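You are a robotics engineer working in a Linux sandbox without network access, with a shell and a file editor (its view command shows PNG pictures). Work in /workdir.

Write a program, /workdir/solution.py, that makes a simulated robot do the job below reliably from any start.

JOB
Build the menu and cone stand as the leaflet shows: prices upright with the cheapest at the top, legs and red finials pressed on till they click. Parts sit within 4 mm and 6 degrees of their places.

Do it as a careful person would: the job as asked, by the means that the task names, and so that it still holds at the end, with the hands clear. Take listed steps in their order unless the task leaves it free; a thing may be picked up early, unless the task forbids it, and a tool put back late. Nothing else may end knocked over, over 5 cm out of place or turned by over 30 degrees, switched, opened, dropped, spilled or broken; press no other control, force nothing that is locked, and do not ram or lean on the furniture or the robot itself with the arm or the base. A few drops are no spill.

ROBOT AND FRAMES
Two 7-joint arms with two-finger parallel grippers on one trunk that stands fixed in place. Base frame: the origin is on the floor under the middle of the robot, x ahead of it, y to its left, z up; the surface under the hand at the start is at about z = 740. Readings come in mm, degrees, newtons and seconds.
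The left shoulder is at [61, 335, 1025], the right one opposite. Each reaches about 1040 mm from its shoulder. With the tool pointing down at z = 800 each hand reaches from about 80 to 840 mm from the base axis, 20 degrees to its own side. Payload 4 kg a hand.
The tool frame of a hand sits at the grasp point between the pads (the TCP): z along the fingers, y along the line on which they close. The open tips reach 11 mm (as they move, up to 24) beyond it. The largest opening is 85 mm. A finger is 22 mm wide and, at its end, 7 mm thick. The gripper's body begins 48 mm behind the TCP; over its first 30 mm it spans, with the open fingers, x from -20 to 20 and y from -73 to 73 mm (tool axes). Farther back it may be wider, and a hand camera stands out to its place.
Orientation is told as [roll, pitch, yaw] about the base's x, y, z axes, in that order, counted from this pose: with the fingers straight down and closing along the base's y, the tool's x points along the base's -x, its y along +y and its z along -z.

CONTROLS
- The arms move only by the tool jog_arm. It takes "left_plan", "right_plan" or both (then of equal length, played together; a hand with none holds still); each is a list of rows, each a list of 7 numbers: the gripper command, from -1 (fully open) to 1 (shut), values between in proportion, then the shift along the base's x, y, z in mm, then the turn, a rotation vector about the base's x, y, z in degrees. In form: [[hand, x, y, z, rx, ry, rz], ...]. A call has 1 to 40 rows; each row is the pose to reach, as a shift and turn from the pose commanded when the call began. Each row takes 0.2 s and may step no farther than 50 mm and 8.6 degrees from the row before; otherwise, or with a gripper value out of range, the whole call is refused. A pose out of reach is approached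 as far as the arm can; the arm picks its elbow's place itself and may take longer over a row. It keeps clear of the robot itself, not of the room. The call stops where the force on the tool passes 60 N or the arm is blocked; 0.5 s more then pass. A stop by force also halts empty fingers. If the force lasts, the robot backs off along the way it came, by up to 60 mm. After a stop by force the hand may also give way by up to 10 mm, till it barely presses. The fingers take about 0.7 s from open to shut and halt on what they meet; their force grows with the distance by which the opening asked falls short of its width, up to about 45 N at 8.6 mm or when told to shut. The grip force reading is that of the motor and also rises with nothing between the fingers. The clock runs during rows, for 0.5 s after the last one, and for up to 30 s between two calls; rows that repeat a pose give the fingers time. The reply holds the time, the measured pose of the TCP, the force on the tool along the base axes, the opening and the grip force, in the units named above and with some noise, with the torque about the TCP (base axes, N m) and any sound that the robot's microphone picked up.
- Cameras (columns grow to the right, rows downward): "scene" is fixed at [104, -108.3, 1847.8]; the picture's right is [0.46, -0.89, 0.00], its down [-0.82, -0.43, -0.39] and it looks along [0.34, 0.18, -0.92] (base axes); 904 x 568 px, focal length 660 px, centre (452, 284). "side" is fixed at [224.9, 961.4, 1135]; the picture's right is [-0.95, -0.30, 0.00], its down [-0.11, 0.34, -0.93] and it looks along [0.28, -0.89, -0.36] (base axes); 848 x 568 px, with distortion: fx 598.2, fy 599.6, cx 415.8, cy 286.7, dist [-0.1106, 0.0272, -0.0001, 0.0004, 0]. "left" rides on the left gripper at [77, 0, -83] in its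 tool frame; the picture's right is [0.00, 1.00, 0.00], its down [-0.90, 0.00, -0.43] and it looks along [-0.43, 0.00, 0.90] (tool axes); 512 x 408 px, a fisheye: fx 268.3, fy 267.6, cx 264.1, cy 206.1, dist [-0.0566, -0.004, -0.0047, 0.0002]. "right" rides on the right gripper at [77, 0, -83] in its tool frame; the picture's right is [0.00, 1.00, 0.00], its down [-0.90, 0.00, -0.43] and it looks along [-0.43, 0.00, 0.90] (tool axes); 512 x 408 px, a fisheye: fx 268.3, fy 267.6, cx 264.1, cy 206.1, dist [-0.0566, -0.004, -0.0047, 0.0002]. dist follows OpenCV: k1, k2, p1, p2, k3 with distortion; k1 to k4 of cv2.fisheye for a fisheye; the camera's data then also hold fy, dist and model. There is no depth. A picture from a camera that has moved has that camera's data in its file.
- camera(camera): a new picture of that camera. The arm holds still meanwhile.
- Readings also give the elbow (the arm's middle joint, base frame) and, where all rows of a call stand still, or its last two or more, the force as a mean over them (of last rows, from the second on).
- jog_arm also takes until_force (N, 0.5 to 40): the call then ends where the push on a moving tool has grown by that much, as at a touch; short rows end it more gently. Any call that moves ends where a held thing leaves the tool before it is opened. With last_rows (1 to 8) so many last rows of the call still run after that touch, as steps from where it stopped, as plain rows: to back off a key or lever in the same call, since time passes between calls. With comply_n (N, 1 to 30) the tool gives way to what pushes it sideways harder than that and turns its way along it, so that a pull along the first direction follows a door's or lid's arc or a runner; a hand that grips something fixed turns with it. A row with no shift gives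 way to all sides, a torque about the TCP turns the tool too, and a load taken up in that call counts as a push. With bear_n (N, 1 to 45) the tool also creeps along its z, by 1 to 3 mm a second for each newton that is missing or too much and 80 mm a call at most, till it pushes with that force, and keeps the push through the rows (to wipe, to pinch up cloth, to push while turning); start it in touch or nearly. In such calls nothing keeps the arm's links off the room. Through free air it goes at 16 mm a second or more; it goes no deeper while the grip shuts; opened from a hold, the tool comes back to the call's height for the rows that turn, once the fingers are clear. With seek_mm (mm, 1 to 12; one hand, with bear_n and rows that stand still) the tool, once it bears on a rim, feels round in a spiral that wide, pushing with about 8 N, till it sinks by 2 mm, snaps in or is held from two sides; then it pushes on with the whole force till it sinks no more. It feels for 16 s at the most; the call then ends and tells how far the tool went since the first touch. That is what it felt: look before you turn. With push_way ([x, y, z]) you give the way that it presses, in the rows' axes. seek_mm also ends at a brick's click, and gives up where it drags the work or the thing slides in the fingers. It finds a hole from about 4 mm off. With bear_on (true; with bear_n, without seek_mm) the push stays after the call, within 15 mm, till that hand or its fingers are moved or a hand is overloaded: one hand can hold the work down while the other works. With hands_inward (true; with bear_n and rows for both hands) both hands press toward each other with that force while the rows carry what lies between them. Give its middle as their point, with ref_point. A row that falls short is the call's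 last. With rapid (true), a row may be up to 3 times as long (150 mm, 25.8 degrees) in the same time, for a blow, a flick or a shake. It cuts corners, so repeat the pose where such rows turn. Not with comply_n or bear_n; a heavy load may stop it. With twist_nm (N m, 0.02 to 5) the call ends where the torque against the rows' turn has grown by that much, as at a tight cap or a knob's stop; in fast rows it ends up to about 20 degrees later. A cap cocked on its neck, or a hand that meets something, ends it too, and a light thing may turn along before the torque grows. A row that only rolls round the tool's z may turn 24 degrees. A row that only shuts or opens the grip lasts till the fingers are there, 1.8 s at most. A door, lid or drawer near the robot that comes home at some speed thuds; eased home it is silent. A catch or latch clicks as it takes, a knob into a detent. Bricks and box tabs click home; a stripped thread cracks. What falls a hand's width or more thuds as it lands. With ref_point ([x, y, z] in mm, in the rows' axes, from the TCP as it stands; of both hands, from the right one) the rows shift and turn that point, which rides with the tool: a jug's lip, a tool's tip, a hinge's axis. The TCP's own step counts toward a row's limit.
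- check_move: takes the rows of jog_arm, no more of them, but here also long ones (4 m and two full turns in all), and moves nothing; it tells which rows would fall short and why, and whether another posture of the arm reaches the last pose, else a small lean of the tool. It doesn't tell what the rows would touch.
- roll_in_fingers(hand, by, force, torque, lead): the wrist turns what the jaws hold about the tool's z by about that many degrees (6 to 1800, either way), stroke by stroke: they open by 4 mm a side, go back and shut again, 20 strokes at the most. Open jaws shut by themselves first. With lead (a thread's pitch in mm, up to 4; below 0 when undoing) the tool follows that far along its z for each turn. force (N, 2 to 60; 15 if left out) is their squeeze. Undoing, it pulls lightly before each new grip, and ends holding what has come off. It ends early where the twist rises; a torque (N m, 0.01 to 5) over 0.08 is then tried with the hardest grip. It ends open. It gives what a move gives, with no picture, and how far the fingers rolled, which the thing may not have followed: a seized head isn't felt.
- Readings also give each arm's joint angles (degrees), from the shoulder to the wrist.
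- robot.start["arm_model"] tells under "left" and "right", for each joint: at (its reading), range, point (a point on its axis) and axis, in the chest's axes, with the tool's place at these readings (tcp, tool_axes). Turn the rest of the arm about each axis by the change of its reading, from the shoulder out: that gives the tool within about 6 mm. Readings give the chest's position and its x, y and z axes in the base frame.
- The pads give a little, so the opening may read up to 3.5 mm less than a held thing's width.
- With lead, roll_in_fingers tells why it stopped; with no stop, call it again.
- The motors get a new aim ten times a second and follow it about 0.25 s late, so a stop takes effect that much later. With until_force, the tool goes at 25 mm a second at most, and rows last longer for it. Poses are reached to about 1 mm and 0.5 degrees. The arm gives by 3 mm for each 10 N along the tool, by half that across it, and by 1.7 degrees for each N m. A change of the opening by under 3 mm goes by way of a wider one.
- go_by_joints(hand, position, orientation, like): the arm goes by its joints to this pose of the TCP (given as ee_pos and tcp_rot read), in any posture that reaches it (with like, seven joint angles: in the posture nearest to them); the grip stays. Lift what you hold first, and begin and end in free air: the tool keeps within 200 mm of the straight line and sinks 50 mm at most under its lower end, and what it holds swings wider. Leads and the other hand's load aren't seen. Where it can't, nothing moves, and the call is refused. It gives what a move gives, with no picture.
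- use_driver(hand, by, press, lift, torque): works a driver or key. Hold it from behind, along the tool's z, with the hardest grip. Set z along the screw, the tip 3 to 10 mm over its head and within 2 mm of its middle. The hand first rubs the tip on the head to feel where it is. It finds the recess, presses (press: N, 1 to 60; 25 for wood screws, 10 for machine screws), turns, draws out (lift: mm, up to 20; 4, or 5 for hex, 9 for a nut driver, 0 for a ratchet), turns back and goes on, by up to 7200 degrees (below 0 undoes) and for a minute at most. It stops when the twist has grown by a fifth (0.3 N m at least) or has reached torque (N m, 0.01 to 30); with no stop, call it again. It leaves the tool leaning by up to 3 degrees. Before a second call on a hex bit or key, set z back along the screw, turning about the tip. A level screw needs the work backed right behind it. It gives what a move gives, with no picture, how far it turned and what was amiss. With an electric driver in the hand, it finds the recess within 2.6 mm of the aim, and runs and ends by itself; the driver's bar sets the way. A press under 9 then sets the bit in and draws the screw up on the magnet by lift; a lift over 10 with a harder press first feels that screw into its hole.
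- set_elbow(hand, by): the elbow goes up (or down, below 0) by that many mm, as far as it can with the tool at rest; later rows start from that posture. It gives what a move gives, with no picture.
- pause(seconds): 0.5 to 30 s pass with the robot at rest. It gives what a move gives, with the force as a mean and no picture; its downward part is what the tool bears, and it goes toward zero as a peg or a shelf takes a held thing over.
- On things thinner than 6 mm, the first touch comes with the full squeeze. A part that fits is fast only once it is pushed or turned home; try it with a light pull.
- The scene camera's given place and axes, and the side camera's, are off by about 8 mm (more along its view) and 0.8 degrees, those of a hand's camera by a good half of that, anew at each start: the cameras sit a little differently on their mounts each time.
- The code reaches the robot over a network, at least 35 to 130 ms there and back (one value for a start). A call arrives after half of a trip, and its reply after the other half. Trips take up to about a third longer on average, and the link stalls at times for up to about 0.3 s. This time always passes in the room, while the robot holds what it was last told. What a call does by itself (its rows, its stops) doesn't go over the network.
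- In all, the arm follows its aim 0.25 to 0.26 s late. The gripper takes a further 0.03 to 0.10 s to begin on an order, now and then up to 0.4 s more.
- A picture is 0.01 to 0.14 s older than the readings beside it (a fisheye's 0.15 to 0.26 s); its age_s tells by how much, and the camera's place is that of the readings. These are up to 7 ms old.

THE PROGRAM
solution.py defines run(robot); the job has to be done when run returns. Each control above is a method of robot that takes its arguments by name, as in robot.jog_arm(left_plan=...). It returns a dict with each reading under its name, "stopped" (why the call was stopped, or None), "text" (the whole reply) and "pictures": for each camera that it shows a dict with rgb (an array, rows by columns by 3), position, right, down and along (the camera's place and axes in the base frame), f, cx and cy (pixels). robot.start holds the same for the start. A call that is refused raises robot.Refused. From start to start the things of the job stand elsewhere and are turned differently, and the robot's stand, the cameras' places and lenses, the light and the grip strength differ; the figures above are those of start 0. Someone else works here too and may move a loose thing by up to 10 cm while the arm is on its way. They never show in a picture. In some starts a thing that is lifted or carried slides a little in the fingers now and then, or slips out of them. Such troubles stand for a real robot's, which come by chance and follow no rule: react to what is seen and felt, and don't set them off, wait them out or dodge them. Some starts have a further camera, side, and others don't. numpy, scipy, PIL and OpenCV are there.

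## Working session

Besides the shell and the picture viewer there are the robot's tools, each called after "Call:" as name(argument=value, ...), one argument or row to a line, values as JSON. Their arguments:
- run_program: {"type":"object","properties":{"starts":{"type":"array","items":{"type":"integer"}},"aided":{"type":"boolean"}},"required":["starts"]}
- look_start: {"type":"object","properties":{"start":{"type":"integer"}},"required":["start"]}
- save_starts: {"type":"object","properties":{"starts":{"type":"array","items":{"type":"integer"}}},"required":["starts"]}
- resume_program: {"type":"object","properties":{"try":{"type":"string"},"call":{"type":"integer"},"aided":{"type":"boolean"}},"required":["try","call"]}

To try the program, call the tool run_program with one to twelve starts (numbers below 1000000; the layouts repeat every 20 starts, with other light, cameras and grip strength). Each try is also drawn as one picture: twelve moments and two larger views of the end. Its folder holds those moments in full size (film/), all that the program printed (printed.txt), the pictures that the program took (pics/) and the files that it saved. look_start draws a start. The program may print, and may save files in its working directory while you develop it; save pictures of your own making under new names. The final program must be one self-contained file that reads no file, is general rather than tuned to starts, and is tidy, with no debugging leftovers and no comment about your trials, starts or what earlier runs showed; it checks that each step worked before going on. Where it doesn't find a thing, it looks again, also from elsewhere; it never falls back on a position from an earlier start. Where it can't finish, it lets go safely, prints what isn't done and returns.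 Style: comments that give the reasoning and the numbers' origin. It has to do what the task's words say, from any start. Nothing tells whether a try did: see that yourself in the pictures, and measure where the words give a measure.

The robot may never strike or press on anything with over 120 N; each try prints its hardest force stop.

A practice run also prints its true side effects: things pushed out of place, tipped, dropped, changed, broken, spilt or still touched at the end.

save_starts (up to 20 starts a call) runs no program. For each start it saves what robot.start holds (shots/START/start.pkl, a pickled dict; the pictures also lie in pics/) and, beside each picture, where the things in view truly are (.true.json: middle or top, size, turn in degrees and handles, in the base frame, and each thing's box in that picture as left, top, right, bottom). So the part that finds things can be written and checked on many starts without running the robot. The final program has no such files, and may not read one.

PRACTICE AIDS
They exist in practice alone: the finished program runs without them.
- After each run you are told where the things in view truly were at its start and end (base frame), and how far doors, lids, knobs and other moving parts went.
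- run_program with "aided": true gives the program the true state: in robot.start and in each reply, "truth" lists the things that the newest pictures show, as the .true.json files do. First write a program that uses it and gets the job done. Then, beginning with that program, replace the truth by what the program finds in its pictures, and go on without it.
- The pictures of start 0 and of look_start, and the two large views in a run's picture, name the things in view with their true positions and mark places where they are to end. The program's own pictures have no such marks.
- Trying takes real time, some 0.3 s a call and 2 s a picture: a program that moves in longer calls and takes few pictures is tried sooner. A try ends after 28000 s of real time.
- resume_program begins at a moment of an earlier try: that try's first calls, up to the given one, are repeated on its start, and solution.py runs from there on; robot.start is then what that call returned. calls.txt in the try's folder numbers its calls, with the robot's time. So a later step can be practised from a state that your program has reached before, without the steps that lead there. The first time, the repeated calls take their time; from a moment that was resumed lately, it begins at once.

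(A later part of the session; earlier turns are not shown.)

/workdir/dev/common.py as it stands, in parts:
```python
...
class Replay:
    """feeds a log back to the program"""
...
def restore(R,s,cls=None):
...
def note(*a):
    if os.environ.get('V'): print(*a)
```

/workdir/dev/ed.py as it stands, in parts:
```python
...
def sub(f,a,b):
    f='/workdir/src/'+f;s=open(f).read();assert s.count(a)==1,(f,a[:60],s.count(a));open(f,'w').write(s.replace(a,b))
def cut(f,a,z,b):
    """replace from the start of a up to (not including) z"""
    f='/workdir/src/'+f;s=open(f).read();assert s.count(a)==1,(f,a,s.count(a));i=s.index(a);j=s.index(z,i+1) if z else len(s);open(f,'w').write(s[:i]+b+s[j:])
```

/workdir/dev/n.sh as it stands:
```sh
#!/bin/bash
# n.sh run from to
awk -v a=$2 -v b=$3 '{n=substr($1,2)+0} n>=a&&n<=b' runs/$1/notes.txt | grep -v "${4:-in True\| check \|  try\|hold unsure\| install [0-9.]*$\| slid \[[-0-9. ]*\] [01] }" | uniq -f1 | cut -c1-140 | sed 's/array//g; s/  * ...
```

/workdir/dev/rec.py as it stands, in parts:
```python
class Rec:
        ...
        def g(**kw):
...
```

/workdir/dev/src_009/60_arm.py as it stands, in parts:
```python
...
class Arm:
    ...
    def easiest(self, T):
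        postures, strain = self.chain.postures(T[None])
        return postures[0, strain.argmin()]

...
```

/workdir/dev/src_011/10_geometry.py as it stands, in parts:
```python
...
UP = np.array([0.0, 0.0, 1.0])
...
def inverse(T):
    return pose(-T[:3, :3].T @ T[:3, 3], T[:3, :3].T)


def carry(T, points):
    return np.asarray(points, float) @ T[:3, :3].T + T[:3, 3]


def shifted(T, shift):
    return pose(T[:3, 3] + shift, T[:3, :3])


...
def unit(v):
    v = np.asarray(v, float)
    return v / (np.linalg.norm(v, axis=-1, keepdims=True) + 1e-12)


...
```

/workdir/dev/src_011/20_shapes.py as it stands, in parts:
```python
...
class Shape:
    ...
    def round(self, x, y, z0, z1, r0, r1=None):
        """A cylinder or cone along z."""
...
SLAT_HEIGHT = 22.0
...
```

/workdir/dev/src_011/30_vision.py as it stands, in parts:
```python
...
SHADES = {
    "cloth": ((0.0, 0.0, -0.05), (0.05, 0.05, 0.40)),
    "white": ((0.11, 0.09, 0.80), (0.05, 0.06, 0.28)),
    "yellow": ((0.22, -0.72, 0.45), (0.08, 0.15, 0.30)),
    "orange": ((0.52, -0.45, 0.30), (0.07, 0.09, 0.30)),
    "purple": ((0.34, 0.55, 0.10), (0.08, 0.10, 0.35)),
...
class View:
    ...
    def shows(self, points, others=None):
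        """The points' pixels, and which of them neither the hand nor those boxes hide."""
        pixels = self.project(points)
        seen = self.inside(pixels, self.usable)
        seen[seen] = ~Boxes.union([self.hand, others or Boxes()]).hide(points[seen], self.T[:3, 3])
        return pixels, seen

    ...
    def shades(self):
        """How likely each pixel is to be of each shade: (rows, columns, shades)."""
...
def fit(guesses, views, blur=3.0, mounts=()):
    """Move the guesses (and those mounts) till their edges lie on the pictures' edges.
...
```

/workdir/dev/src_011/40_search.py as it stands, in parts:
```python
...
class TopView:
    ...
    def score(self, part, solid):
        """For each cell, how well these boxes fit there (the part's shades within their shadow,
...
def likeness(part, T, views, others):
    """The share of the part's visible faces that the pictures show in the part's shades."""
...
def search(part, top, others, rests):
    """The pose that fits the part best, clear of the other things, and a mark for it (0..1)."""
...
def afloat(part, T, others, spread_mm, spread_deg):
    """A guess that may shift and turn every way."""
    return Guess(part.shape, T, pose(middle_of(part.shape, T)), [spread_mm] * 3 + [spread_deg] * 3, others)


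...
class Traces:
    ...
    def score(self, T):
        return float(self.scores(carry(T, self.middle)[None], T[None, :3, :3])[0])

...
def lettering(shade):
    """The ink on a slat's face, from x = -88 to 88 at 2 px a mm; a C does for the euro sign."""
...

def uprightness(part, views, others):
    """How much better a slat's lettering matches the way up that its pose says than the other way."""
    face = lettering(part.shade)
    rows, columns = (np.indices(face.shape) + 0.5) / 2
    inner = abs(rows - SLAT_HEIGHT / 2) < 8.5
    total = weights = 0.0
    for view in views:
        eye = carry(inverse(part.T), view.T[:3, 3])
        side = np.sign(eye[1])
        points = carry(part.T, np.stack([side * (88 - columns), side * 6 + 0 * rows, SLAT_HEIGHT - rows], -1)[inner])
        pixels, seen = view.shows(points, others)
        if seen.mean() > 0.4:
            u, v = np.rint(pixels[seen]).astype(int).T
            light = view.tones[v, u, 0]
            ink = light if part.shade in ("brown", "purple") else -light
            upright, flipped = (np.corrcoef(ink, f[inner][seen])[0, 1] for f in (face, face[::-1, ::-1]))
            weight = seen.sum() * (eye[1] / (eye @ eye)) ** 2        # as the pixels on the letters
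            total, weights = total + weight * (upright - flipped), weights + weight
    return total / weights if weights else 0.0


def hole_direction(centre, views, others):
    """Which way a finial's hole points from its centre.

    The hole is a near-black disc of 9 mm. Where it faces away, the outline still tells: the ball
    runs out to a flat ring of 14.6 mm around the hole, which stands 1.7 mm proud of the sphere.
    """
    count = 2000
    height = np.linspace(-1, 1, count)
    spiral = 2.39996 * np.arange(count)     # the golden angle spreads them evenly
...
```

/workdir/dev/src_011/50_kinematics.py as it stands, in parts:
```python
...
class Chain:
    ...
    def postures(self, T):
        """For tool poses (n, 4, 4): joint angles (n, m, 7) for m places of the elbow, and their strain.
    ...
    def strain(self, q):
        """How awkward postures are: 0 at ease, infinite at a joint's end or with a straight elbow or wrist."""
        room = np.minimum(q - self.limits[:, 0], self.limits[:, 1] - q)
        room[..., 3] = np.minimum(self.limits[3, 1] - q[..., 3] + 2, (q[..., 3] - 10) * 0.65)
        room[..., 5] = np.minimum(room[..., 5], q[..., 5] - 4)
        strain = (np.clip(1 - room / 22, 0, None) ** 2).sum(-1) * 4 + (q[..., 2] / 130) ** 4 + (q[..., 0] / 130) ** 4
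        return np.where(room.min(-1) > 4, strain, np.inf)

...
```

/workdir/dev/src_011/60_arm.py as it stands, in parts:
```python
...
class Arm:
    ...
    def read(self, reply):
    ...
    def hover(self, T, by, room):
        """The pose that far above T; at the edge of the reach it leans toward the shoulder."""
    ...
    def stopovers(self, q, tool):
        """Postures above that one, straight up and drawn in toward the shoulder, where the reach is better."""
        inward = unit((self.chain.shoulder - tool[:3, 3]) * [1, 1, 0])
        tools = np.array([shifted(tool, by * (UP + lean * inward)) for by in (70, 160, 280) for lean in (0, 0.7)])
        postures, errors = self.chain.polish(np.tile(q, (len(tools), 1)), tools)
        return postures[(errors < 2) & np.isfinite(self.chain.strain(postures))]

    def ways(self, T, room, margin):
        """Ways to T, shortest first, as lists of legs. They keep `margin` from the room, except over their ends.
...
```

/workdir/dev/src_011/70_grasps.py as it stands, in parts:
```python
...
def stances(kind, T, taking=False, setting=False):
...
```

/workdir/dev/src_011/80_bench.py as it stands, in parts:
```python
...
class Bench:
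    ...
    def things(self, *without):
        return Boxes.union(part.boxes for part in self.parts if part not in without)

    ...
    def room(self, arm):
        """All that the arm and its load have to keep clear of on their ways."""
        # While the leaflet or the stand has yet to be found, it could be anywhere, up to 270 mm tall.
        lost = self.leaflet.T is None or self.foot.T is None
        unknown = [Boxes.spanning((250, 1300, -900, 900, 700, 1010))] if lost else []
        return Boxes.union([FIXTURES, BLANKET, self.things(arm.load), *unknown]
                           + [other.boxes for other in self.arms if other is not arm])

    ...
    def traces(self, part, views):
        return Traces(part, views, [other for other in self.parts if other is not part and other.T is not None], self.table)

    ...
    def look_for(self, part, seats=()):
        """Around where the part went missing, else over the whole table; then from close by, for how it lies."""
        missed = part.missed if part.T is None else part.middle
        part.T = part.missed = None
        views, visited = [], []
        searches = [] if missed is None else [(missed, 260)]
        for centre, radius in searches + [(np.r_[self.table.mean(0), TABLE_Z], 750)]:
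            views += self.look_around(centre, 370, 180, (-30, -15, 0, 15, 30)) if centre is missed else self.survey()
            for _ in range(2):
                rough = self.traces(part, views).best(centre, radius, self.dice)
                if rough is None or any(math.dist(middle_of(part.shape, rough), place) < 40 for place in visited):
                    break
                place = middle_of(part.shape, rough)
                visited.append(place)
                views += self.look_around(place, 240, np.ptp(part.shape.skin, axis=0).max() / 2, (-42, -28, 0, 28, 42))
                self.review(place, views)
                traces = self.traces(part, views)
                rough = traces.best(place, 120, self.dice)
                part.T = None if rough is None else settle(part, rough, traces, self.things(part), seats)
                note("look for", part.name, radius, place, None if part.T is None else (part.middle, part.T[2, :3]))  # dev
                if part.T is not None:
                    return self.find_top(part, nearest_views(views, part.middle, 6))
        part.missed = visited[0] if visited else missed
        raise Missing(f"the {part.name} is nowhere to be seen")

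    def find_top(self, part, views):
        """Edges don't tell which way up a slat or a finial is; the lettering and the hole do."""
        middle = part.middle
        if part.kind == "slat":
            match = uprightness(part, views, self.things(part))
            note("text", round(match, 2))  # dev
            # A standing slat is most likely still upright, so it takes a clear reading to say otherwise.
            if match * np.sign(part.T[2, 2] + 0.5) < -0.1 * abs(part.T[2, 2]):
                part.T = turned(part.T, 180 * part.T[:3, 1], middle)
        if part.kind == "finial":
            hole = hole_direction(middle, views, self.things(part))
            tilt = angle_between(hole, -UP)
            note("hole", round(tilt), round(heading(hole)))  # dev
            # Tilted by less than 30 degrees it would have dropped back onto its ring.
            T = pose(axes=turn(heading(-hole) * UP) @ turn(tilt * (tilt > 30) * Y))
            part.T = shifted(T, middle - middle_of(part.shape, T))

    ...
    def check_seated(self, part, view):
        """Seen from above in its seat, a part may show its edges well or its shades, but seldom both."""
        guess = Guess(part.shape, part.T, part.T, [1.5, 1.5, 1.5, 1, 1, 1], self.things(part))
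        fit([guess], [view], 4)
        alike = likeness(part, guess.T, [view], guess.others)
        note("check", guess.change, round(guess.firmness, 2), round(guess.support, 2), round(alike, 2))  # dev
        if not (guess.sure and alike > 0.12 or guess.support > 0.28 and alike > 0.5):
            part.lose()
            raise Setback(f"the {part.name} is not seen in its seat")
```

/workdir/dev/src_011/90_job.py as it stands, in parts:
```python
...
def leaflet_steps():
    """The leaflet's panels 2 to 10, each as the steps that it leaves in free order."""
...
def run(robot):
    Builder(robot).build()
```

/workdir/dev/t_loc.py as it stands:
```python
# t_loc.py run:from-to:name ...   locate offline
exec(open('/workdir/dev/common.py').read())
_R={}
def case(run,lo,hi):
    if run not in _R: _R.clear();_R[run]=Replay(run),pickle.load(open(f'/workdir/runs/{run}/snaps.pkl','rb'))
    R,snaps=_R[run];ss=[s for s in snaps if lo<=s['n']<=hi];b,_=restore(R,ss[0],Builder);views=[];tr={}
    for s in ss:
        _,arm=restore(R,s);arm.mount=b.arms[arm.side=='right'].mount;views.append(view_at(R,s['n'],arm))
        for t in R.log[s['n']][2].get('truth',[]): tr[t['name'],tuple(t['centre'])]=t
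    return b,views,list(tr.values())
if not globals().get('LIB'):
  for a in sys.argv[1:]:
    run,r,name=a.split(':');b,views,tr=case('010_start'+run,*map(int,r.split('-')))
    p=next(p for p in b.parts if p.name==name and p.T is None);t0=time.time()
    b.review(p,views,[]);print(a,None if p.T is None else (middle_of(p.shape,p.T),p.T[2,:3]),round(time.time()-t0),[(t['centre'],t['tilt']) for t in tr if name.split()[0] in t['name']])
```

```bash
cd /workdir; for f in runs/0{09,10,11}_*/notes.txt; do awk -v f=${f:5:12} '/==/{t=($0~/trough/)} t&&/ in | check |slid/{printf "%s %s\n", f, substr($0,1,66)}' $f; done | sed 's/  */ /g; s/_start/:/; s/stand//' | awk '{k=$1; $1="";$2=""; a[k]=a[k] $0} END{for(k in a) print k, a[k]}' | sort | cut -c1-230
```

```text
009:22/   in True al 0.5 h 0.1 0.1 ['0.32'] [ 1.5 -0. -0.1]  check [ 0.2 -0.4 1.8 0.3 -0.3 0. ] 0.93 0.92
009:23/   slid [ 1.3 -0.1 -4.7 1. ] 1 0.9 0.91  slid [ 3.8 -0.1 -5.9 1. ] 1 0.94 0.92  in False al 0.1 h 5.9 5.6 ['0.38'] [-0.3 0.2 -0.4]  in False al 0.6 h 6.1 4.9 ['0.61'] [ 0.3 -0.1 -0.1]  in False al 0.4 h 6.0 6.0 ['0.60'] [ 0
009:24/   in True al 0.3 h 0.0 0.0 ['0.56'] [-0. 0.2 0. ]  check [ 1. -0. 1.7 -0.2 -0.3 -0.1] 0.94 0.93
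009:25/   in True al 0.2 h -0.4 -0.4 ['0.67'] [0.6 0. 0. ]  check [ 0.3 -0.7 0.8 -0.7 -0.2 -0.2] 0.96 0.95
009:27/   in True al 0.5 h 0.2 0.2 ['0.54'] [ 0.2 -0.8 0.1]  check [ 0.4 -0.8 2.9 0.4 -1.3 -0. ] 0.94 0.93
009:28/   in True al 1.2 h -0.1 -0.1 ['0.32'] [ 0. 0.6 -0.2]  check [-0.5 0. 0.3 -0. 0. -0.1] 0.96 0.95
009:30/   in True al 0.4 h -0.2 -0.2 ['0.78'] [-0.9 -0. -0.1]  check [-0.4 -0. 0.6 0.1 -0.7 0.1] 0.97 0.95
009:31/   in True al 0.5 h -0.2 -0.2 ['0.69'] [ 0.7 -0.1 -0.1]  check [ 0. -0.1 -0. -0.6 0.2 -0.1] 0.96 0.95
009:33/   in False al 5.0 h 4.7 4.9 ['0.34'] [0.3 0. 0.4]  slid [ 6.7 0.2 -7.5 1. ] 2 0.78 0.83  in False al 3.2 h 14.7 13.8 ['0.18'] [-0.1 -0.1 0.1]  in False al 1.3 h 9.0 7.3 ['0.33'] [-0.4 -0.1 -0. ]  slid [-8.7 -0.6 -5.9 1. ] 
009:36/   in False al 1.4 h 5.7 4.8 ['0.49'] [0.3 0. 0.1]  slid [ 4.4 0.1 -3.8 1. ] 1 0.76 0.83  in False al 1.3 h 9.4 9.0 ['0.53'] [ 0.9 0.2 -0.5]  in False al 0.3 h 9.6 8.7 ['0.46'] [-1.2 0.5 -0.9]  slid [-7.5 0.1 -7.9 1. ] 1 0.
009:39/   in True al 0.7 h 0.2 0.2 ['0.28'] [-0.1 -0.3 0.2]  check [-0.1 0.3 1. -0.1 0.6 0.2] 0.96 0.94
010:42/   in True al 0.3 h -0.5 -0.5 ['0.45'] [-0.4 -0. -0.1]  check [-1.3 0.3 -0. -0.1 -0.1 0. ] 0.97 0.95 0.56
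010:44/   in True al 1.1 h -0.4 -0.4 ['0.51'] [ 1.1 -1.3 0.3]  check [ 0.8 0.1 0.1 0.1 -0.5 -0.4] 0.94 0.94 0.75
010:45/   in True al 0.6 h 0.1 0.1 ['0.30'] [ 1.3 -0.1 0. ]  check [-0.1 -0. 1.8 0.1 -0.3 -0.1] 0.91 0.9 0.67
010:46/   in True al 0.6 h 0.1 0.1 ['0.33'] [ 0.5 -0.4 -0. ]  check [-0.5 0.5 0.8 -0. -0.4 -0.1] 0.94 0.93 0.72
010:47/   in False al 0.1 h 12.1 12.1 ['0.53'] [-0.1 0.4 -0.1  slid [ 1.7 0.8 -5. 1. ] 1 0.85 0.9  in False al 0.5 h 16.3 16.3 ['0.55'] [-0.1 0.5 -0.1  in False al 0.3 h 16.1 16.1 ['0.50'] [ 0.1 0.4 -0.1  in True al 1.0 h 8.8 8.8 
010:50/   in True al 0.3 h -0.2 -0.2 ['0.41'] [ 0.7 -0.4 -0.1]  check [ 0.7 0.1 1.9 -0. -0.1 0.1] 0.92 0.91 0.8
010:55/   in False al 3.6 h 14.5 14.5 ['0.39'] [-2.4 -0.3 0.3]  slid [-4.4 0.9 -3.5 1. ] 2 0.71 0.85  in True al 0.1 h 3.2 3.2 ['0.56'] [ 2. 0.2 -0.2]  check [ 1.1 -0.4 2.4 0.2 1. 0. ] 0.82 0.91 0.8
011:101   in True al 0.4 h 4.1 4.1 ['0.34'] [1.8 0.1 0.4]  check [-0.6 0.4 3.3 0.2 -0.5 -0. ] 0.94 0.93 0.78
011:102   in True al 0.3 h -0.0 -0.0 ['0.27'] [ 2.5 -0.2 0. ]  check [ 0.8 -1. 1.6 0. -0.2 0. ] 0.94 0.93 0.56
011:105   in True al 0.4 h -0.2 -0.2 ['0.56'] [ 0.3 -0.2 0.1]  check [-0.1 -0.5 0.4 0. 0.1 -0. ] 0.95 0.94 0.73
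011:107   in True al 1.2 h 0.4 0.4 ['0.47'] [-0.1 0.1 0. ]  check [-0.1 -0.4 3.2 0. 0.1 0.6] 0.91 0.9 0.88
011:110   in True al 0.5 h -0.1 -0.1 ['0.56'] [ 1. -0.2 -0.1]  check [-0.2 -0.6 1. -0.1 -0.5 -0. ] 0.96 0.95 0.81
011:111   in True al 0.4 h -0.3 -0.3 ['0.44'] [-0.1 -0.1 -0.2]  check [-0.5 -0.2 0.2 -0.2 0.2 0.1] 0.95 0.94 0.85
011:113   in True al 0.7 h -0.0 -0.0 ['0.35'] [ 0.5 -0.4 0. ]  check [ 0.4 0.6 0.4 -0.1 0. 0. ] 0.95 0.94 0.71
011:114   in True al 0.4 h -0.1 -0.1 ['0.49'] [-2.6 0.4 -0. ]  check [-0.3 -0.9 0.8 0.1 -0.2 -0.1] 0.91 0.91 0.82
011:117   in True al 0.4 h -0.4 -0.4 ['0.59'] [ 0.5 0.1 -0.1]  check [-0.2 -0.4 0.7 0.2 -0.3 -0.1] 0.94 0.93 0.82
011:119   in True al 0.3 h -0.4 -0.4 ['0.57'] [ 0.3 -1.3 -0.1]  check [-0.3 0.5 0.5 -0.2 -0.2 -0.1] 0.96 0.95 0.61
```

```bash
cd /workdir; dev/n.sh 011_start107 345 470 "  try\|check"; for s in 111 113 117 102 114 119; do echo "-- $s"; dev/n.sh 011_start$s 0 1000 | grep -v " relay " | head -14; done
```

```text
[361] in False al 0.2 h 12.8 -2.6 stand ['0.38', '0.40'] [-0.2 0.1 0.1]
[364] hold unsure 0.15 0.17
[364] slid [-1. 0.8 -6.4 1. ] 9 0.7 0.72
[377] in False al 0.5 h 13.2 2.8 stand ['0.34', '0.28'] [ 0.6 0.3 -0. ]
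[393] in False al 0.7 h 11.6 3.4 stand ['0.30', '0.31'] [-0. 0.1 -0. ]
[394] SETBACK the finial does not go in
[398] hold unsure 0.05 0.05
[398] slid [0.2 0.3 0. 1. ] 0 0.05 0.05
[438] look for finial 260 [455.8 -5.4 755.2] (([459.6, -4.7, 752.5]), ([-1. , 0. , 0.2]))
[438] hole 87 -133
[438] == finial install 0.5
[462] in True al 0.3 h -1.0 -2.6 snap stand ['0.57', '0.96'] [-0.4 0.3 -0.2]
[464] == finial install 1.6
-- 111
[94] unsure [ 9.4 -0.1 -0. 0. 0. -2.8] 0.00711590306492245 0.014501329511404037
[94] SETBACK the post is not where it was
[130] look for post 260 [ 508. -403.4 760.8] (([ 507.7, -404.9, 755.3]), ([ 1., 0., -0.]))
[293] SETBACK the yellow slat has slipped out of the fingers
[326] look for yellow slat 260 [578.4 302.6 755.5] (([579.1, 304.3, 751.1]), ([ 0., -0., 1.]))
[326] text 0.58
-- 113
[66] unsure [ 9.4 -3.7 0. 0. -0. 0.5] 0.06807102461419806 0.2791590988636017
[66] SETBACK the post is not where it was
[99] look for post 260 [ 565.7 -581.3 755.7] (([ 567.3, -581.3, 755.2]), ([ 1., 0., -0.]))
[449] slid [-3.7 0.2 3.5 1. ] 3 0.59 0.69
-- 117
[132] unsure [-10.7 -1.3 0. 0. -0. -3. ] 0.005212581965962033 0.026907145977020264
[132] SETBACK the pink slat is not where it was
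[165] look for pink slat 260 [529.4 416.7 757.8] (([530.3, 415.1, 751.1]), ([ 0., -0., 1.]))
[165] text 0.71
[211] SETBACK the brown slat has slipped out of the fingers
[246] look for brown slat 260 [306.3 411.4 754.6] (([305.8, 407. , 751. ]), ([-0., -0., 1.]))
[246] text 0.64
-- 102
[198] SETBACK the purple slat has slipped out of the fingers
[231] look for purple slat 260 [554.4 289.1 752. ] (([554.4, 289.6, 752.5]), ([-0., 0., 1.]))
[231] text 0.57
[669] SETBACK the cone has slipped out of the fingers
[704] look for cone 260 [ 456.8 -123.3 758.1] (([ 465. , -118.7, 756. ]), ([-1. , -0. , 0.2]))
-- 114
[390] SETBACK the finial has slipped out of the fingers
[423] look for finial 260 [ 521.2 -349.8 758.2] (([ 524.6, -346.7, 753.2]), ([-0.7, 0. , -0.7]))
[423] hole 87 142
[472] slid [-4.3 0.8 5. 1. ] 3 0.63 0.74
[498] SETBACK the leg has slipped out of the fingers
[533] look for leg 260 [ 335.4 -110.8 765.9] (([ 336.6, -111. , 771. ]), ([0., 0., 1.]))
[575] SETBACK the trough has slipped out of the fingers
[609] look for trough 260 [ 380.9 -335.1 762.8] (([ 378.9, -334.3, 748.3]), ([0., 0., 1.]))
-- 119
[428] slid [-4. 0.2 4.5 1. ] 3 0.59 0.72
[621] SETBACK the cone has slipped out of the fingers
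[653] look for cone 260 [ 470.2 -198.6 757.3] (([ 473.6, -195.5, 755.9]), ([-1. , 0. , 0.2]))
```

```bash
cd /workdir; dev/n.sh 011_start107 325 362 "zzz"; python3 - <<'EOF'
import pickle,numpy as np,cv2
log=pickle.load(open('/workdir/runs/011_start107/log.pkl','rb'));ims=[]
for i in range(340,396):
    n,k,r=log[i]
    if n=='jog_arm' and ('until_force' in k or 'seek_mm' in k) and i>350:
        s='left' if 'left_plan' in k else 'right';print(i,{a:b for a,b in k.items() if 'plan' not in a and a!='push_way'},r[s+'_ee_pos'],r[s+'_contact_force'],r[s+'_opening'],str(r['stopped'])[:30])
    for cam,p in r['pictures'].items():
        im=cv2.imdecode(p['jpg'],1)[::-1,::-1][90:250,168:328];im=cv2.resize(im,None,fx=2,fy=2,interpolation=cv2.INTER_CUBIC);cv2.putText(im,str(i),(4,14),0,.5,(255,255,0));ims.append(im)
ims=ims[:8];ims+=[ims[0]*0]*(8-len(ims))
cv2.imwrite('/workdir/dev/t.png',np.vstack([np.hstack(ims[:4]),np.hstack(ims[4:])])[...,::-1])
EOF
```

```text
[332] in True al 0.4 h -0.3 -0.3 stand ['0.29', '0.00', '0.00'] [ 0.2 0.4 -0.1]
[336] check [ 0.1 0.9 -1.1 1.5 -0. 0.2] 0.44 0.53 0.86
[336] == finial install 0.2
[361] in False al 0.2 h 12.8 -2.6 stand ['0.38', '0.40'] [-0.2 0.1 0.1]
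358 {'until_force': 5} [432.8, -112.5, 1007.0] [0.2, -0.3, 0.0] 24.7 stopped in row 6 (left hand): 
359 {'bear_n': 20, 'seek_mm': 3} [432.3, -111.9, 991.1] [0.6, 0.1, 1.0] 23.8 stopped in row 3 (left hand): 
360 {'until_force': 6} [432.4, -112.5, 991.7] [-0.7, -0.2, 1.1] 23.8 stopped in row 4 (left hand): 
361 {'until_force': 15} [432.4, -112.4, 991.6] [0.9, 0.9, 0.6] 23.8 stopped in row 7 (left hand): 
374 {'until_force': 5} [432.1, -112.7, 1001.2] [0.1, 0.7, 0.4] 23.8 stopped in row 8 (left hand): 
375 {'bear_n': 20, 'seek_mm': 3} [429.8, -113.2, 990.4] [-0.3, -0.2, 0.0] 23.8 stopped in row 3 (left hand): 
376 {'until_force': 6} [429.5, -113.6, 991.1] [-0.5, 0.1, 1.4] 23.8 stopped in row 4 (left hand): 
377 {'until_force': 15} [429.4, -113.4, 990.8] [-0.1, 0.1, 1.5] 23.8 stopped in row 7 (left hand): 
390 {'until_force': 5} [431.1, -113.0, 999.3] [-0.1, -0.6, 1.7] 23.8 stopped in row 10 (left hand):
391 {'bear_n': 20, 'seek_mm': 3} [429.9, -112.5, 990.5] [0.2, 0.2, 7.4] 23.8 None
392 {'until_force': 6} [429.9, -112.2, 990.8] [-1.1, 0.3, 0.8] 23.8 stopped in row 4 (left hand): 
393 {'until_force': 15} [430.6, -111.0, 991.1] [-0.2, 0.3, 1.4] 23.8 stopped in row 7 (left hand): 
```

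View /workdir/dev/t.png

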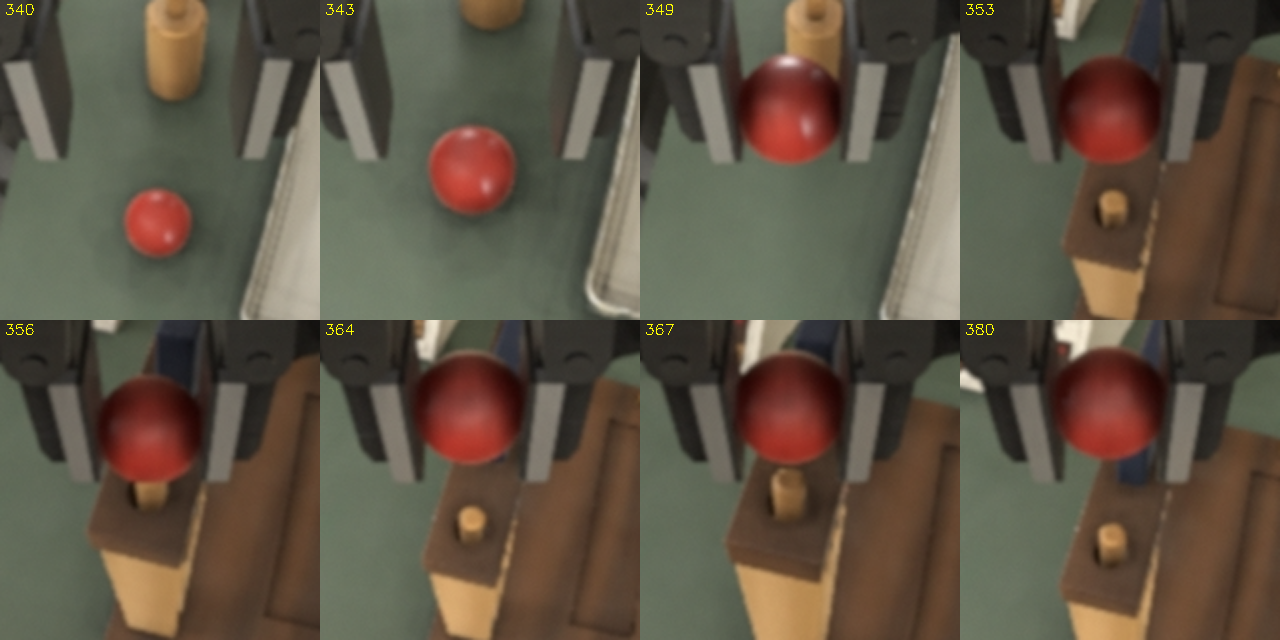

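```bash
cd /workdir; python3 - <<'EOF'
import pickle,numpy as np,glob,re
log=pickle.load(open('/workdir/runs/011_start107/log.pkl','rb'))
for i in (359,375): print(i,log[i][2]['stopped'][:400],log[i][2]['left_grasp_force'],log[i][2]['left_tcp_rot'])
EOF
for f in runs/0{09,10,11}_*/notes.txt; do awk -v f=${f:7:10} '/==/{t=($0~/finial|leg/);k=$3} t&&/ in /{printf "%s %s %s %s %s\n", k,$3,$7,$8,$9}' $f; done > /tmp/x.txt; grep -c . /tmp/x.txt; awk '$3>3' /tmp/x.txt | tr '\n' ';'; echo; awk '$3<=3{print $1,$2}' /tmp/x.txt | sort | uniq -c
```

```text
359 stopped in row 3 (left hand): it sank and bears again, or is held from two sides; the commanded pose is now the measured one 23.3 [-0.5, 7.6, 19.8]
375 stopped in row 3 (left hand): it sank and bears again, or is held from two sides; the commanded pose is now the measured one 23.0 [-0.6, -0.9, 19.9]
193
finial True 5.3 -1.1 popsnap;leg True 6.6 -5.0 snap;finial True 11.5 -0.2 popsnap;leg True 6.9 -3.7 snap;finial True 11.4 -0.4 snap;leg True 7.2 -4.0 snap;finial False 14.0 -18.4 stand;finial False 11.8 -18.3 stand;leg True 6.7 -4.8 snap;leg True 5.9 -5.1 snap;finial True 15.0 2.8 popsnap;leg True 6.6 -4.4 snap;leg True 6.1 -4.9 snap;finial True 11.5 -2.8 snap;leg True 10.4 -0.7 snap;finial True 6.8 -0.8 snap;finial True 11.0 -0.6 snap;finial True 11.1 -2.7 popsnap;leg True 6.5 -4.8 snap;leg True 8.4 -2.6 snap;leg True 7.3 -4.5 snap;finial True 11.5 -0.7 snap;finial True 11.1 -0.7 pop,;leg True 7.5 -4.5 pop,;finial True 14.7 -0.6 snap;finial the held up: stopped;finial the held up: stopped;leg False 8.5 8.2 stand;leg False 8.2 7.8 stand;leg False 6.3 4.7 stand;finial False 9.1 7.4 stand;finial False 10.9 2.9 stand;finial True 4.9 1.8 popsnap;finial True 11.4 -0.6 popsnap;leg True 7.0 -3.9 snap;leg True 10.9 -0.6 snap;finial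 False 14.8 14.3 stand;finial False 14.8 14.6 stand;finial False 14.8 14.4 stand;finial True 11.7 -2.3 snap;leg True 10.2 -0.6 snap;leg True 10.3 -0.7 snap;finial False 13.6 13.1 stand;finial False 13.2 13.0 stand;finial False 13.1 12.9 stand;finial False 14.3 13.7 stand;finial False 14.6 13.7 stand;finial False 14.0 13.0 pop;finial False 12.5 11.8 stand;finial False 13.5 13.7 stand;finial False 13.6 13.8 stand;finial False 13.4 12.9 stand;finial False 13.0 12.5 stand;finial False 12.8 12.6 stand;finial False 13.1 12.8 stand;finial False 13.1 8.4 stand;finial False 10.4 9.6 stand;finial False 13.1 12.9 stand;finial False 13.0 12.9 stand;finial False 13.0 12.9 stand;leg False 10.3 9.0 stand;leg False 10.4 9.4 stand;leg False 10.5 9.3 stand;leg True 3.3 -1.1 snap;leg True 9.9 -0.7 snap;leg True 10.5 -0.7 snap;leg True 9.9 -0.8 snap;finial False 12.8 -2.6 stand;finial False 13.2 2.8 stand;finial False 11.6 3.4 stand;leg True 10.2 -14.2 snap;finial True 11.5 -2.0 snap;leg True 10.7 -1.9 snap;finial True 12.3 -2.6 snap;leg True 6.7 -4.8 snap;leg True 10.2 -0.4 snap;finial True 12.7 -1.6 snappop;leg True 5.9 -7.1 snap;leg True 10.3 -1.0 snap;leg True 10.2 -0.5 snap;finial True 11.9 -0.3 snappopsnap;leg True 5.8 -5.8 snap;leg True 9.8 -1.2 snap;
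     25 finial False
     59 finial True
     26 leg True
```

```bash
cd /workdir; python3 - <<'EOF'
import pickle,numpy as np,glob,re
G=[]
for f in sorted(glob.glob('/workdir/runs/011_*')):
    log=pickle.load(open(f+'/log.pkl','rb'));g=[]
    for i,(n,k,r) in enumerate(log):
        s='left' if 'left_plan' in k else 'right'
        if n=='jog_arm' and 'until_force' in k and k['until_force']==15: g.append(r[s+'_grasp_force'])
        if 'pop' in str(r.get('heard','')) or r.get('heard') and r['heard'] not in('snap',):
            print(f[-3:],i,n,{a:b for a,b in k.items() if 'plan' not in a and a!='push_way'},r['heard'],r[s+'_ee_pos'][2],r[s+'_opening'],str(r['stopped'])[30:70])
    G.append(np.round(np.mean(g)) if g else 0)
print(G)
EOF
```

```text
102 198 jog_arm {} thud 1032.6 0.2 the held thing left the tool; the comman
102 669 jog_arm {} thud 1012.6 46.3  the held thing left the tool; the comma
114 390 jog_arm {} thud 969.6 0.0 : the held thing left the tool; the comm
114 453 jog_arm {'until_force': 15} pop 984.1 24.9  the force on the tool changed by as muc
114 498 jog_arm {} thud 892.5 0.0  the held thing left the tool; the comma
119 407 jog_arm {'until_force': 6} pop 994.8 24.5  the force on the tool changed by as muc
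119 409 jog_arm {} pop 993.9 38.0 
119 621 jog_arm {} thud 1081.0 46.4 : the held thing left the tool; the comm
[np.float64(36.0), np.float64(40.0), np.float64(35.0), np.float64(23.0), 0, np.float64(20.0), np.float64(38.0), np.float64(44.0), np.float64(27.0), 0, np.float64(40.0), np.float64(30.0)]
```

```bash
cd /workdir; python3 - <<'EOF'
import pickle,numpy as np,glob,re
for run,lo,hi in(('011_start114',449,455),('011_start119',405,410)):
    log=pickle.load(open(f'/workdir/runs/{run}/log.pkl','rb'))
    for i in range(lo,hi):
        n,k,r=log[i];s='left' if 'left_plan' in k else 'right'
        if n=='jog_arm':print(run[-3:],i,{a:b for a,b in k.items() if 'plan' not in a and a!='push_way'},r.get('heard'),r[s+'_ee_pos'],r[s+'_tcp_rot'],r[s+'_opening'],r[s+'_contact_force'])
    print([l[:80] for l in open(f'/workdir/runs/{run}/notes.txt') if lo<=int(l[1:l.index(']')])<=hi])
print([l for l in log[407][2]['text'].split('\n') if 'pop' in l])
EOF
ls runs/011_start119/film | head -20
```

```text
114 449 {} None [564.3, -128.1, 1004.7] [-0.3, -68.0, 65.9] 25.2 [0.0, 0.3, -0.4]
114 450 {'until_force': 5} None [563.9, -128.0, 999.5] [-1.1, -67.8, 66.7] 25.2 [0.9, -1.4, 0.0]
114 451 {'bear_n': 20, 'seek_mm': 3} snap [564.9, -128.6, 984.1] [-0.8, -71.0, 66.4] 24.9 [-0.5, 0.2, 0.6]
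114 452 {'until_force': 6} None [564.8, -128.7, 984.1] [-0.9, -71.0, 66.5] 24.9 [-0.3, -0.2, 0.4]
114 453 {'until_force': 15} pop [564.8, -128.7, 984.1] [-1.2, -71.3, 66.9] 24.9 [0.5, -0.7, 1.2]
114 454 {} None [565.0, -129.0, 983.5] [-1.5, -70.8, 67.2] 38.8 [-0.2, -0.8, 0.4]
["[453] in True al 0.6 h 12.7 -1.6 snappop stand ['0.67', '0.58'] [ 0.2 -0.1  0. ]", '[455] == leg install 0.0\n']
119 405 {'until_force': 5} None [793.8, -201.2, 1006.9] [-0.1, 24.3, -167.3] 24.5 [0.7, 0.6, 0.5]
119 406 {'bear_n': 20, 'seek_mm': 3} snap [795.0, -201.5, 994.6] [-0.3, 25.3, -167.6] 24.5 [-0.9, 0.4, -0.4]
119 407 {'until_force': 6} pop [795.9, -201.1, 994.8] [-0.3, 25.7, -167.6] 24.5 [-2.0, -0.2, 0.8]
119 408 {'until_force': 15} snap [796.4, -201.2, 994.6] [-0.4, 25.8, -167.8] 24.5 [-2.7, -1.5, 1.0]
119 409 {} pop [796.3, -201.3, 993.9] [-0.2, 25.2, -167.7] 38.0 [-0.2, -0.7, -0.5]
["[408] in True al 0.1 h 11.9 -0.3 snappopsnap stand ['0.72', '0.83'] [ 0.1 -0.3  ", '[410] == leg install 0.0\n']
['heard: pop']
00_0s.png
01_46s.png
02_101s.png
03_148s.png
04_224s.png
05_286s.png
06_395s.png
07_488s.png
08_670s.png
09_916s.png
10_1019s.png
11_1172s.png
```

```bash
cd /workdir; python3 - <<'EOF'
import pickle,numpy as np,glob,re
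for f in sorted(glob.glob('/workdir/runs/0*_*')):
    try: txt=open(f+'/notes.txt').read()
    except: txt=''
    if f[-12:-9] not in('008','009','010') and not re.search('/0(08|09|10)_',f): continue
    log=pickle.load(open(f+'/log.pkl','rb'));ev=[]
    for i,(n,k,r) in enumerate(log):
        h=str(r.get('heard',''))
        if 'pop' in h or 'snap' in h:
            s='left' if 'left_plan' in k else 'right'
            ev.append((i,h,'seek' if 'seek_mm' in k else k.get('until_force','free'),round(r[s+'_ee_pos'][2]),round(r[s+'_opening'])))
    for j,e in enumerate(ev):
        if 'pop' in e[1] and not(j and 'pop' in ev[j-1][1] and e[0]-ev[j-1][0]<6): print(f[14:],[x for x in ev if abs(x[0]-e[0])<8])
EOF
```

```text
009_start21 [(382, 'pop, pop', 'free', 1084, 24)]
009_start21 [(411, 'pop', 'free', 1084, 24)]
009_start22 [(397, 'pop', 'free', 1082, 24)]
009_start22 [(422, 'pop', 'free', 1085, 25)]
009_start22 [(449, 'pop', 'free', 1082, 25)]
009_start23 [(374, 'pop', 'free', 1084, 25)]
009_start23 [(449, 'pop', 'free', 1084, 24)]
009_start24 [(542, 'pop', 'free', 1083, 25)]
009_start25 [(367, 'pop', 'free', 1082, 25)]
009_start25 [(396, 'pop', 'free', 1084, 25)]
009_start25 [(424, 'pop', 'free', 1086, 25)]
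009_start27 [(411, 'pop', 'free', 1083, 24)]
009_start27 [(467, 'pop', 'free', 1082, 25)]
009_start27 [(494, 'pop', 'free', 1084, 25)]
009_start28 [(404, 'snap', 6, 992, 24), (406, 'pop', 'free', 992, 38)]
009_start28 [(449, 'pop, pop', 'free', 1082, 25)]
009_start28 [(480, 'pop', 'free', 1083, 25)]
009_start30 [(411, 'pop, pop', 'free', 1084, 25)]
009_start30 [(440, 'pop', 'free', 1083, 24)]
009_start30 [(467, 'pop', 'free', 1083, 24)]
009_start31 [(403, 'pop', 'free', 1085, 24)]
009_start31 [(430, 'pop, pop', 'free', 1084, 25)]
009_start31 [(465, 'pop', 'free', 1082, 25)]
009_start31 [(543, 'pop, pop', 'free', 915, 23)]
009_start33 [(588, 'pop', 'free', 999, 24), (592, 'pop', 'free', 984, 8)]
009_start36 [(484, 'pop', 'free', 813, 24)]
009_start39 [(413, 'pop', 'free', 1082, 24)]
009_start39 [(471, 'pop', 'free', 1084, 24)]
010_start44 [(926, 'pop, snap', 'seek', 992, 24)]
010_start50 [(668, 'pop', 'seek', 998, 25)]
```

```bash
cd /workdir; python3 - <<'EOF'
import pickle,numpy as np,glob,re
for run,lo,hi in(('009_start21',377,384),('009_start21',388,396),('009_start28',402,408),('010_start44',924,931)):
    log=pickle.load(open(f'/workdir/runs/{run}/log.pkl','rb'))
    for i in range(lo,hi):
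        n,k,r=log[i];s='left' if 'left_plan' in k else 'right'
        if n=='jog_arm':print(run[-2:],i,*[b for a,b in k.items() if 'plan' not in a and a!='push_way'],r.get('heard'),r[s+'_ee_pos'],r[s+'_tcp_rot'][1],r[s+'_opening'],r[s+'_contact_force'],[l for l in r['text'].split('\n') if 'heard' in l])
    print([l[:60] for l in open(f'/workdir/runs/{run}/notes.txt') if l[0]=='[' and lo<=int(l[1:l.index(']')])<=hi] if glob.glob(f'/workdir/runs/{run}/notes.txt') else '')
EOF
```

```text
21 379 None [691.5, -295.6, 1023.0] 7.9 39.4 [0.1, -0.1, 0.2] []
21 380 6 None [691.3, -295.1, 993.9] 7.9 39.4 [0.0, -0.1, -0.1] []
21 381 None [691.2, -295.0, 994.1] 7.9 23.9 [1.1, 0.6, 1.0] []
21 382 pop, pop [688.9, -295.8, 1084.0] 11.5 23.9 [-0.4, -0.3, -0.1] ['heard: pop, pop']
[]
21 389 None [691.2, -294.4, 1017.2] 7.7 23.9 [-0.2, 0.4, 0.3] []
21 392 None [691.0, -294.6, 1011.9] 7.3 23.9 [-1.0, -1.1, 0.5] []
21 393 None [690.5, -293.9, 1012.0] 7.3 23.9 [-0.7, 0.2, -0.2] []
21 394 None [691.3, -293.5, 1011.0] 7.7 23.9 [0.0, 0.0, -0.5] []
21 395 None [691.2, -294.7, 1011.9] 7.3 23.9 [-0.4, 0.4, -0.4] []
[]
28 402 5 None [821.7, 3.2, 999.7] 40.4 24.0 [0.7, -0.1, 1.5] []
28 403 20 3 None [821.2, 2.2, 992.3] 40.3 24.0 [0.3, 0.5, 1.2] []
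28 404 6 snap [821.6, 2.1, 992.3] 40.4 24.0 [-0.8, -0.4, 6.4] ['heard: snap']
28 405 18 None [822.3, 2.7, 992.1] 40.9 24.0 [-2.9, 0.0, 16.8] []
28 406 pop [823.0, 2.9, 991.6] 40.9 38.0 [-0.9, -0.3, 0.3] ['heard: pop']
28 407 None [820.3, 2.0, 1051.8] 45.8 38.0 [-0.3, -0.2, -0.1] []
["[405] in True al 0.4 h 6.8 -0.8 snap stand ['0.00', '0.00'] ", '[407] SETBACK the right arm was held up: None\n', '[407] == finial left 1.4   11\n']
44 924 None [607.1, -170.6, 1013.1] 40.0 24.9 [-0.1, -0.6, 0.1] []
44 925 5 None [608.6, -170.4, 996.3] 39.6 24.9 [0.3, -0.2, 1.8] []
44 926 20 3 pop, snap [610.6, -170.7, 991.5] 41.7 24.4 [-0.7, 0.0, 0.9] ['heard: pop, snap']
44 927 6 None [610.4, -170.7, 991.5] 41.8 24.4 [-0.2, -0.6, -0.2] []
44 928 15 None [611.0, -170.7, 991.5] 41.8 24.4 [-0.3, 0.3, 0.5] []
44 929 None [611.0, -170.7, 991.6] 41.5 38.8 [-0.2, -0.7, -0.6] []
44 930 None [611.0, -170.8, 1070.0] 41.5 38.8 [0.5, 0.4, -0.4] []
["[928] in True al 0.3 h 2.0 -2.4 pop, snap stand ['0.62', '0.", '[930] == leg left 0.1  2\n']
```

```bash
cd /workdir; python3 - <<'EOF'
import pickle,numpy as np,glob,re
for run in ('010_start44','010_start50','009_start21','009_start30','009_start31'):
    log=pickle.load(open(f'/workdir/runs/{run}/log.pkl','rb'));ev=[]
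    for i,(n,k,r) in enumerate(log):
        h=str(r.get('heard',''))
        if h and h!='thud':
            s='left' if 'left_plan' in k else 'right'
            ev.append(f"{i} {h} {'seek' if 'seek_mm' in k else k.get('until_force','free')} {np.round(r[s+'_ee_pos']).astype(int)}")
    print(run,' | '.join(ev))
log=pickle.load(open(f'/workdir/runs/010_start44/log.pkl','rb'));print(log[926][2]['text'][-700:])
EOF
```

```text
010_start44 612 thud, thud free [ 589   -3 1051] | 810 snap 5 [579  41 994] | 926 pop, snap seek [ 611 -171  992] | 959 snap 5 [485  43 823] | 985 snap 5 [ 520 -187  822]
010_start50 523 snap 5 [566  88 994] | 668 pop seek [ 566 -141  998] | 1092 snap 5 [ 466 -131  823] | 1125 snap 5 [473 105 825]
009_start21 341 snap 5 [ 690 -295  994] | 368 snap 5 [693 -88 994] | 382 pop, pop free [ 689 -296 1084] | 397 snap 5 [ 691 -295  994] | 411 pop free [ 691 -292 1084] | 423 snap seek [ 693 -290  990] | 450 snap 5 [ 597 -302  824] | 484 snap seek [601 -71 825]
009_start30 363 snap 5 [ 561 -124  994] | 395 snap 5 [567  91 993] | 411 pop, pop free [ 566   84 1084] | 426 snap 5 [566  85 994] | 440 pop free [ 563   86 1083] | 453 snap 5 [566  90 993] | 467 pop free [ 564   85 1083] | 482 snap 5 [565  88 994] | 511 snap seek [ 465 -130  824]
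009_start31 352 snap 5 [ 573 -181  995] | 385 snap seek [574  25 994] | 403 pop free [ 571   32 1085] | 416 snap 5 [572  29 994] | 430 pop, pop free [ 571   35 1084] | 447 snap seek [573  34 994] | 465 pop free [ 569   29 1082] | 476 snap 5 [572  29 993] | 526 snap 5 [ 478 -190  824] | 543 pop, pop free [ 480 -193  915] | 556 snap seek [ 480 -194  823] | 589 snap 5 [479  42 824]
2, 1446.5]
right_ee_pos: [610.6, -170.7, 991.5]
right_tcp_rot: [0.3, 41.7, -110.0]
right_contact_force: [-0.7, 0.0, 0.9]
right_mean force: [0.2, -0.92, 8.8]
right_torque: [0.0, 0.07, 0.02]
right_opening: 24.4
right_grasp_force: 33.0
right_joint angles: [8.2, 30.8, 19.0, 92.0, -58.9, 63.4, 108.0]
right_elbow: [275.0, -305.2, 1383.5]
right joints allow a turn about the tool's z of: [290.0, -70.0]
the right tool went since the first touch: [2.8, 0.0, -4.8]
chest position: [0.1, -0.1, 1024.6]
chest axes: [[1.0, 0.0, 0.0], [0.0, 1.0, 0.0], [0.0, 0.0, 1.0]]
heard: pop, snap
stopped in row 3 (right hand): it sank and bears again, or is held from two sides; the commanded pose is now the measured one
```

```bash
cd /workdir; export OMP_NUM_THREADS=1 OPENBLAS_NUM_THREADS=1; cat > /tmp/d.py <<'EOF'
LIB=True
exec(open('/workdir/dev/t_loc.py').read())
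def faces(part,T,views,others):
    out=[]
    for v in views:
        eye=carry(inverse(T),v.T[:3,3]);side=np.sign(eye[1])
        pts=carry(T,np.array([(x,side*6,z) for x in range(-86,87,2) for z in range(3,20,2)]));px,seen=v.shows(pts,others)
        if seen.mean()>.4 and abs(unit(eye)[1])>.25:
            u,w=np.rint(px[seen]).astype(int).T;out.append((v.shades[w,u].mean(0)/255).round(2))
    return np.mean(out,0) if out else None
print(list(SHADES))
for run,lo,hi,name in (('011_start108',211,228,'brown slat'),('011_start116',203,235,'brown slat')):
    b,views,_=case(run,lo,hi);p=next(p for p in b.parts if p.name==name)
    for k,what in((1,'true'),(2,'empty above')):
        T=b.foot.T@leaflet_steps()[k+1][0].seat;o=b.things(p)
        print(run,what,faces(p,T,views,o))
        g=afloat(p,T,o,3,3);fit([g],views,5);p.T=g.T;u=uprightness(p,views,o);p.T=None
        print('   ',g.change,f'f{g.firmness:.2f} s{g.support:.2f} like {likeness(p,g.T,views,o):.2f} up {u:.2f} v {b.traces(p,views).score(g.T):.2f}')
    q=next(p for p in b.parts if p.name=='purple slat');print('purple',faces(q,q.T,views,b.things(q)))
EOF
python3 /tmp/d.py
```

```text
['cloth', 'white', 'yellow', 'orange', 'purple', 'brown', 'pink', 'blue', 'beech', 'red']
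011_start108 true [0.   0.06 0.   0.12 0.   0.64 0.01 0.   0.05 0.08]
    [ 0.27  0.74 -2.75 -5.68  0.05  0.78] f0.19 s0.33 like 0.72 up 0.44 v -0.20
011_start108 empty above [0.01 0.   0.   0.07 0.   0.8  0.   0.   0.08 0.02]
    [ 0.28  0.78 -3.44  1.1   0.99  0.49] f0.15 s0.32 like 0.71 up -0.08 v -0.43
purple [0.01 0.06 0.   0.   0.53 0.02 0.04 0.3  0.   0.01]
011_start116 true [0.   0.01 0.   0.16 0.   0.62 0.01 0.   0.06 0.11]
    [ 0.15  0.05  0.76 -0.32 -2.28 -0.55] f0.30 s0.50 like 0.69 up 0.47 v 1.30
011_start116 empty above [0.09 0.01 0.   0.06 0.   0.69 0.   0.   0.08 0.03]
    [ 0.61 -1.16 -4.45  0.33 -1.85  0.19] f0.27 s0.37 like 0.55 up -0.19 v -0.95
purple None
```

```bash
cd /workdir; export OMP_NUM_THREADS=1 OPENBLAS_NUM_THREADS=1; cat > /tmp/e.py <<'EOF'
exec(open('/workdir/dev/ed.py').read())
# lettering
cut('40_search.py','def uprightness(','def hole_direction','''def legibility(part, T, views, others):
    """How well the pictures match the lettering of a slat at T: as that pose says, and upside down."""
    face = lettering(part.shade)
    rows, columns = (np.indices(face.shape) + 0.5) / 2
    inner = abs(rows - SLAT_HEIGHT / 2) < 8.5
    total, weights = np.zeros(2), 1e-9
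    for view in views:
        eye = carry(inverse(T), view.T[:3, 3])
        side = np.sign(eye[1])
        points = carry(T, np.stack([side * (88 - columns), side * 6 + 0 * rows, SLAT_HEIGHT - rows], -1)[inner])
        pixels, seen = view.shows(points, others)
        if seen.mean() > 0.4 and abs(unit(eye)[1]) > 0.15:
            u, v = np.rint(pixels[seen]).astype(int).T
            light = view.tones[v, u, 0]
            ink = light if part.shade in ("brown", "purple") else -light
            weight = seen.sum() * (eye[1] / (eye @ eye)) ** 2        # as the pixels on the letters
            total += [weight * np.corrcoef(ink, f[inner][seen])[0, 1] for f in (face, face[::-1, ::-1])]
            weights += weight
    return total / weights


''')
sub('80_bench.py','''            match = uprightness(part, views, self.things(part))
            note("text", round(match, 2))  # dev
''','''            upright, flipped = legibility(part, part.T, views, self.things(part))
            note("text", round(upright, 2), round(flipped, 2))  # dev
''')
sub('80_bench.py','if match * np.sign','if (upright - flipped) * np.sign')
sub('80_bench.py','''            for _ in range(2):
                rough = self.traces''','''            # A brown slat against the brown foot leaves no trace, but its lettering can be read.
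            for seat in seats if part.kind == "slat" else ():
                if legibility(part, seat, views, self.things(part)).max() > 0.3:
                    part.T = seat
                    return self.find_top(part, views)
            for _ in range(2):
                rough = self.traces''')
sub('80_bench.py','''if not (guess.sure and alike > 0.12 or guess.support > 0.28 and alike > 0.5):''','''if alike < (0.12 if guess.sure else 0.5):''')
# stopovers
sub('60_arm.py','''        return postures[(errors < 2) & np.isfinite(self.chain.strain(postures))]''',
'''        low, high = self.chain.limits.T
        return postures[(errors < 2) & (postures > low + 3).all(1) & (postures < high - 3).all(1) & (postures[:, 3] > 15)]''')
EOF
python3 /tmp/e.py; cat > /tmp/d.py <<'EOF'
LIB=True
exec(open('/workdir/dev/t_loc.py').read())
import re
P,N=[],[]
for run in ['011_start'+s for s in '102 108 111 114 116 117 119'.split()]+['010_start'+s for s in '42 44 45 46 47 55'.split()]:
    L=open(f'/workdir/runs/{run}/notes.txt').read().split('\n')
    for i,l in enumerate(L):
        m=re.match(r'\[(\d+)\] SETBACK the (.*) (has slipped|is not )',l)
        if not m or int(m[1])>900: continue
        try:b,views,_=case(run,int(m[1])+1,int(m[1])+20)
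        except IndexError: continue
        if b.foot.T is None or sum(p.kind=='post' and p.seat is not None for p in b.parts)<2: continue
        sl=[p for p in b.parts if p.kind=='slat'];n=sum(p.seat is not None for p in sl)+(run[-3:] in('108','116'))
        for k,p in enumerate(sl):
            if k in(n-1,n):
                T=b.foot.T@leaflet_steps()[k+1][0].seat;r=legibility(p,T,views,b.things(p))
                if r.any():(P if k<n else N).append((round(r.max(),2),run[-3:],p.shade[:3]))
print(*sorted(P));print(*sorted(N)[::-1])
EOF
python3 /tmp/d.py | sed 's/np.float64//g; s/[(),'"'"']//g'; cat > /tmp/d2.py <<'EOF'
exec(open('/workdir/dev/common.py').read())
run='011_start116';R=Replay(run);snaps=pickle.load(open(f'/workdir/runs/{run}/snaps.pkl','rb'))
b,arm=restore(R,snaps[-1],Builder);room=b.room(arm);print(arm.chain.limits.T)
end=min(stances('top rail',b.foot.T@leaflet_steps()[7][0].seat),key=lambda s:arm.chain.easiest((s.T@inverse(arm.hold))[None])[1])
T=arm.hover(shifted(end.T@inverse(arm.hold),40*UP),45,room)
print(len(arm.stopovers(arm.q,arm.T)),[[len(l) for l in w] for w in itertools.islice(arm.ways(T,room,32),3)])
EOF
python3 /tmp/d2.py
```

```text
0.34 102 whi 0.46 t45 yel 0.48 116 bro 0.52 108 bro 0.52 t42 whi 0.61 119 whi 0.65 102 bro 0.71 114 whi
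0.09 t45 whi 0.09 108 pur 0.08 t42 pin -0.03 102 pur -0.04 116 pur
[[-175. -126. -175.    2. -175. -117. -175.]
 [ 175.  126.  175.  145.  175.  117.  175.]]
4 [[25, 39], [21, 38], [25, 37]]
```

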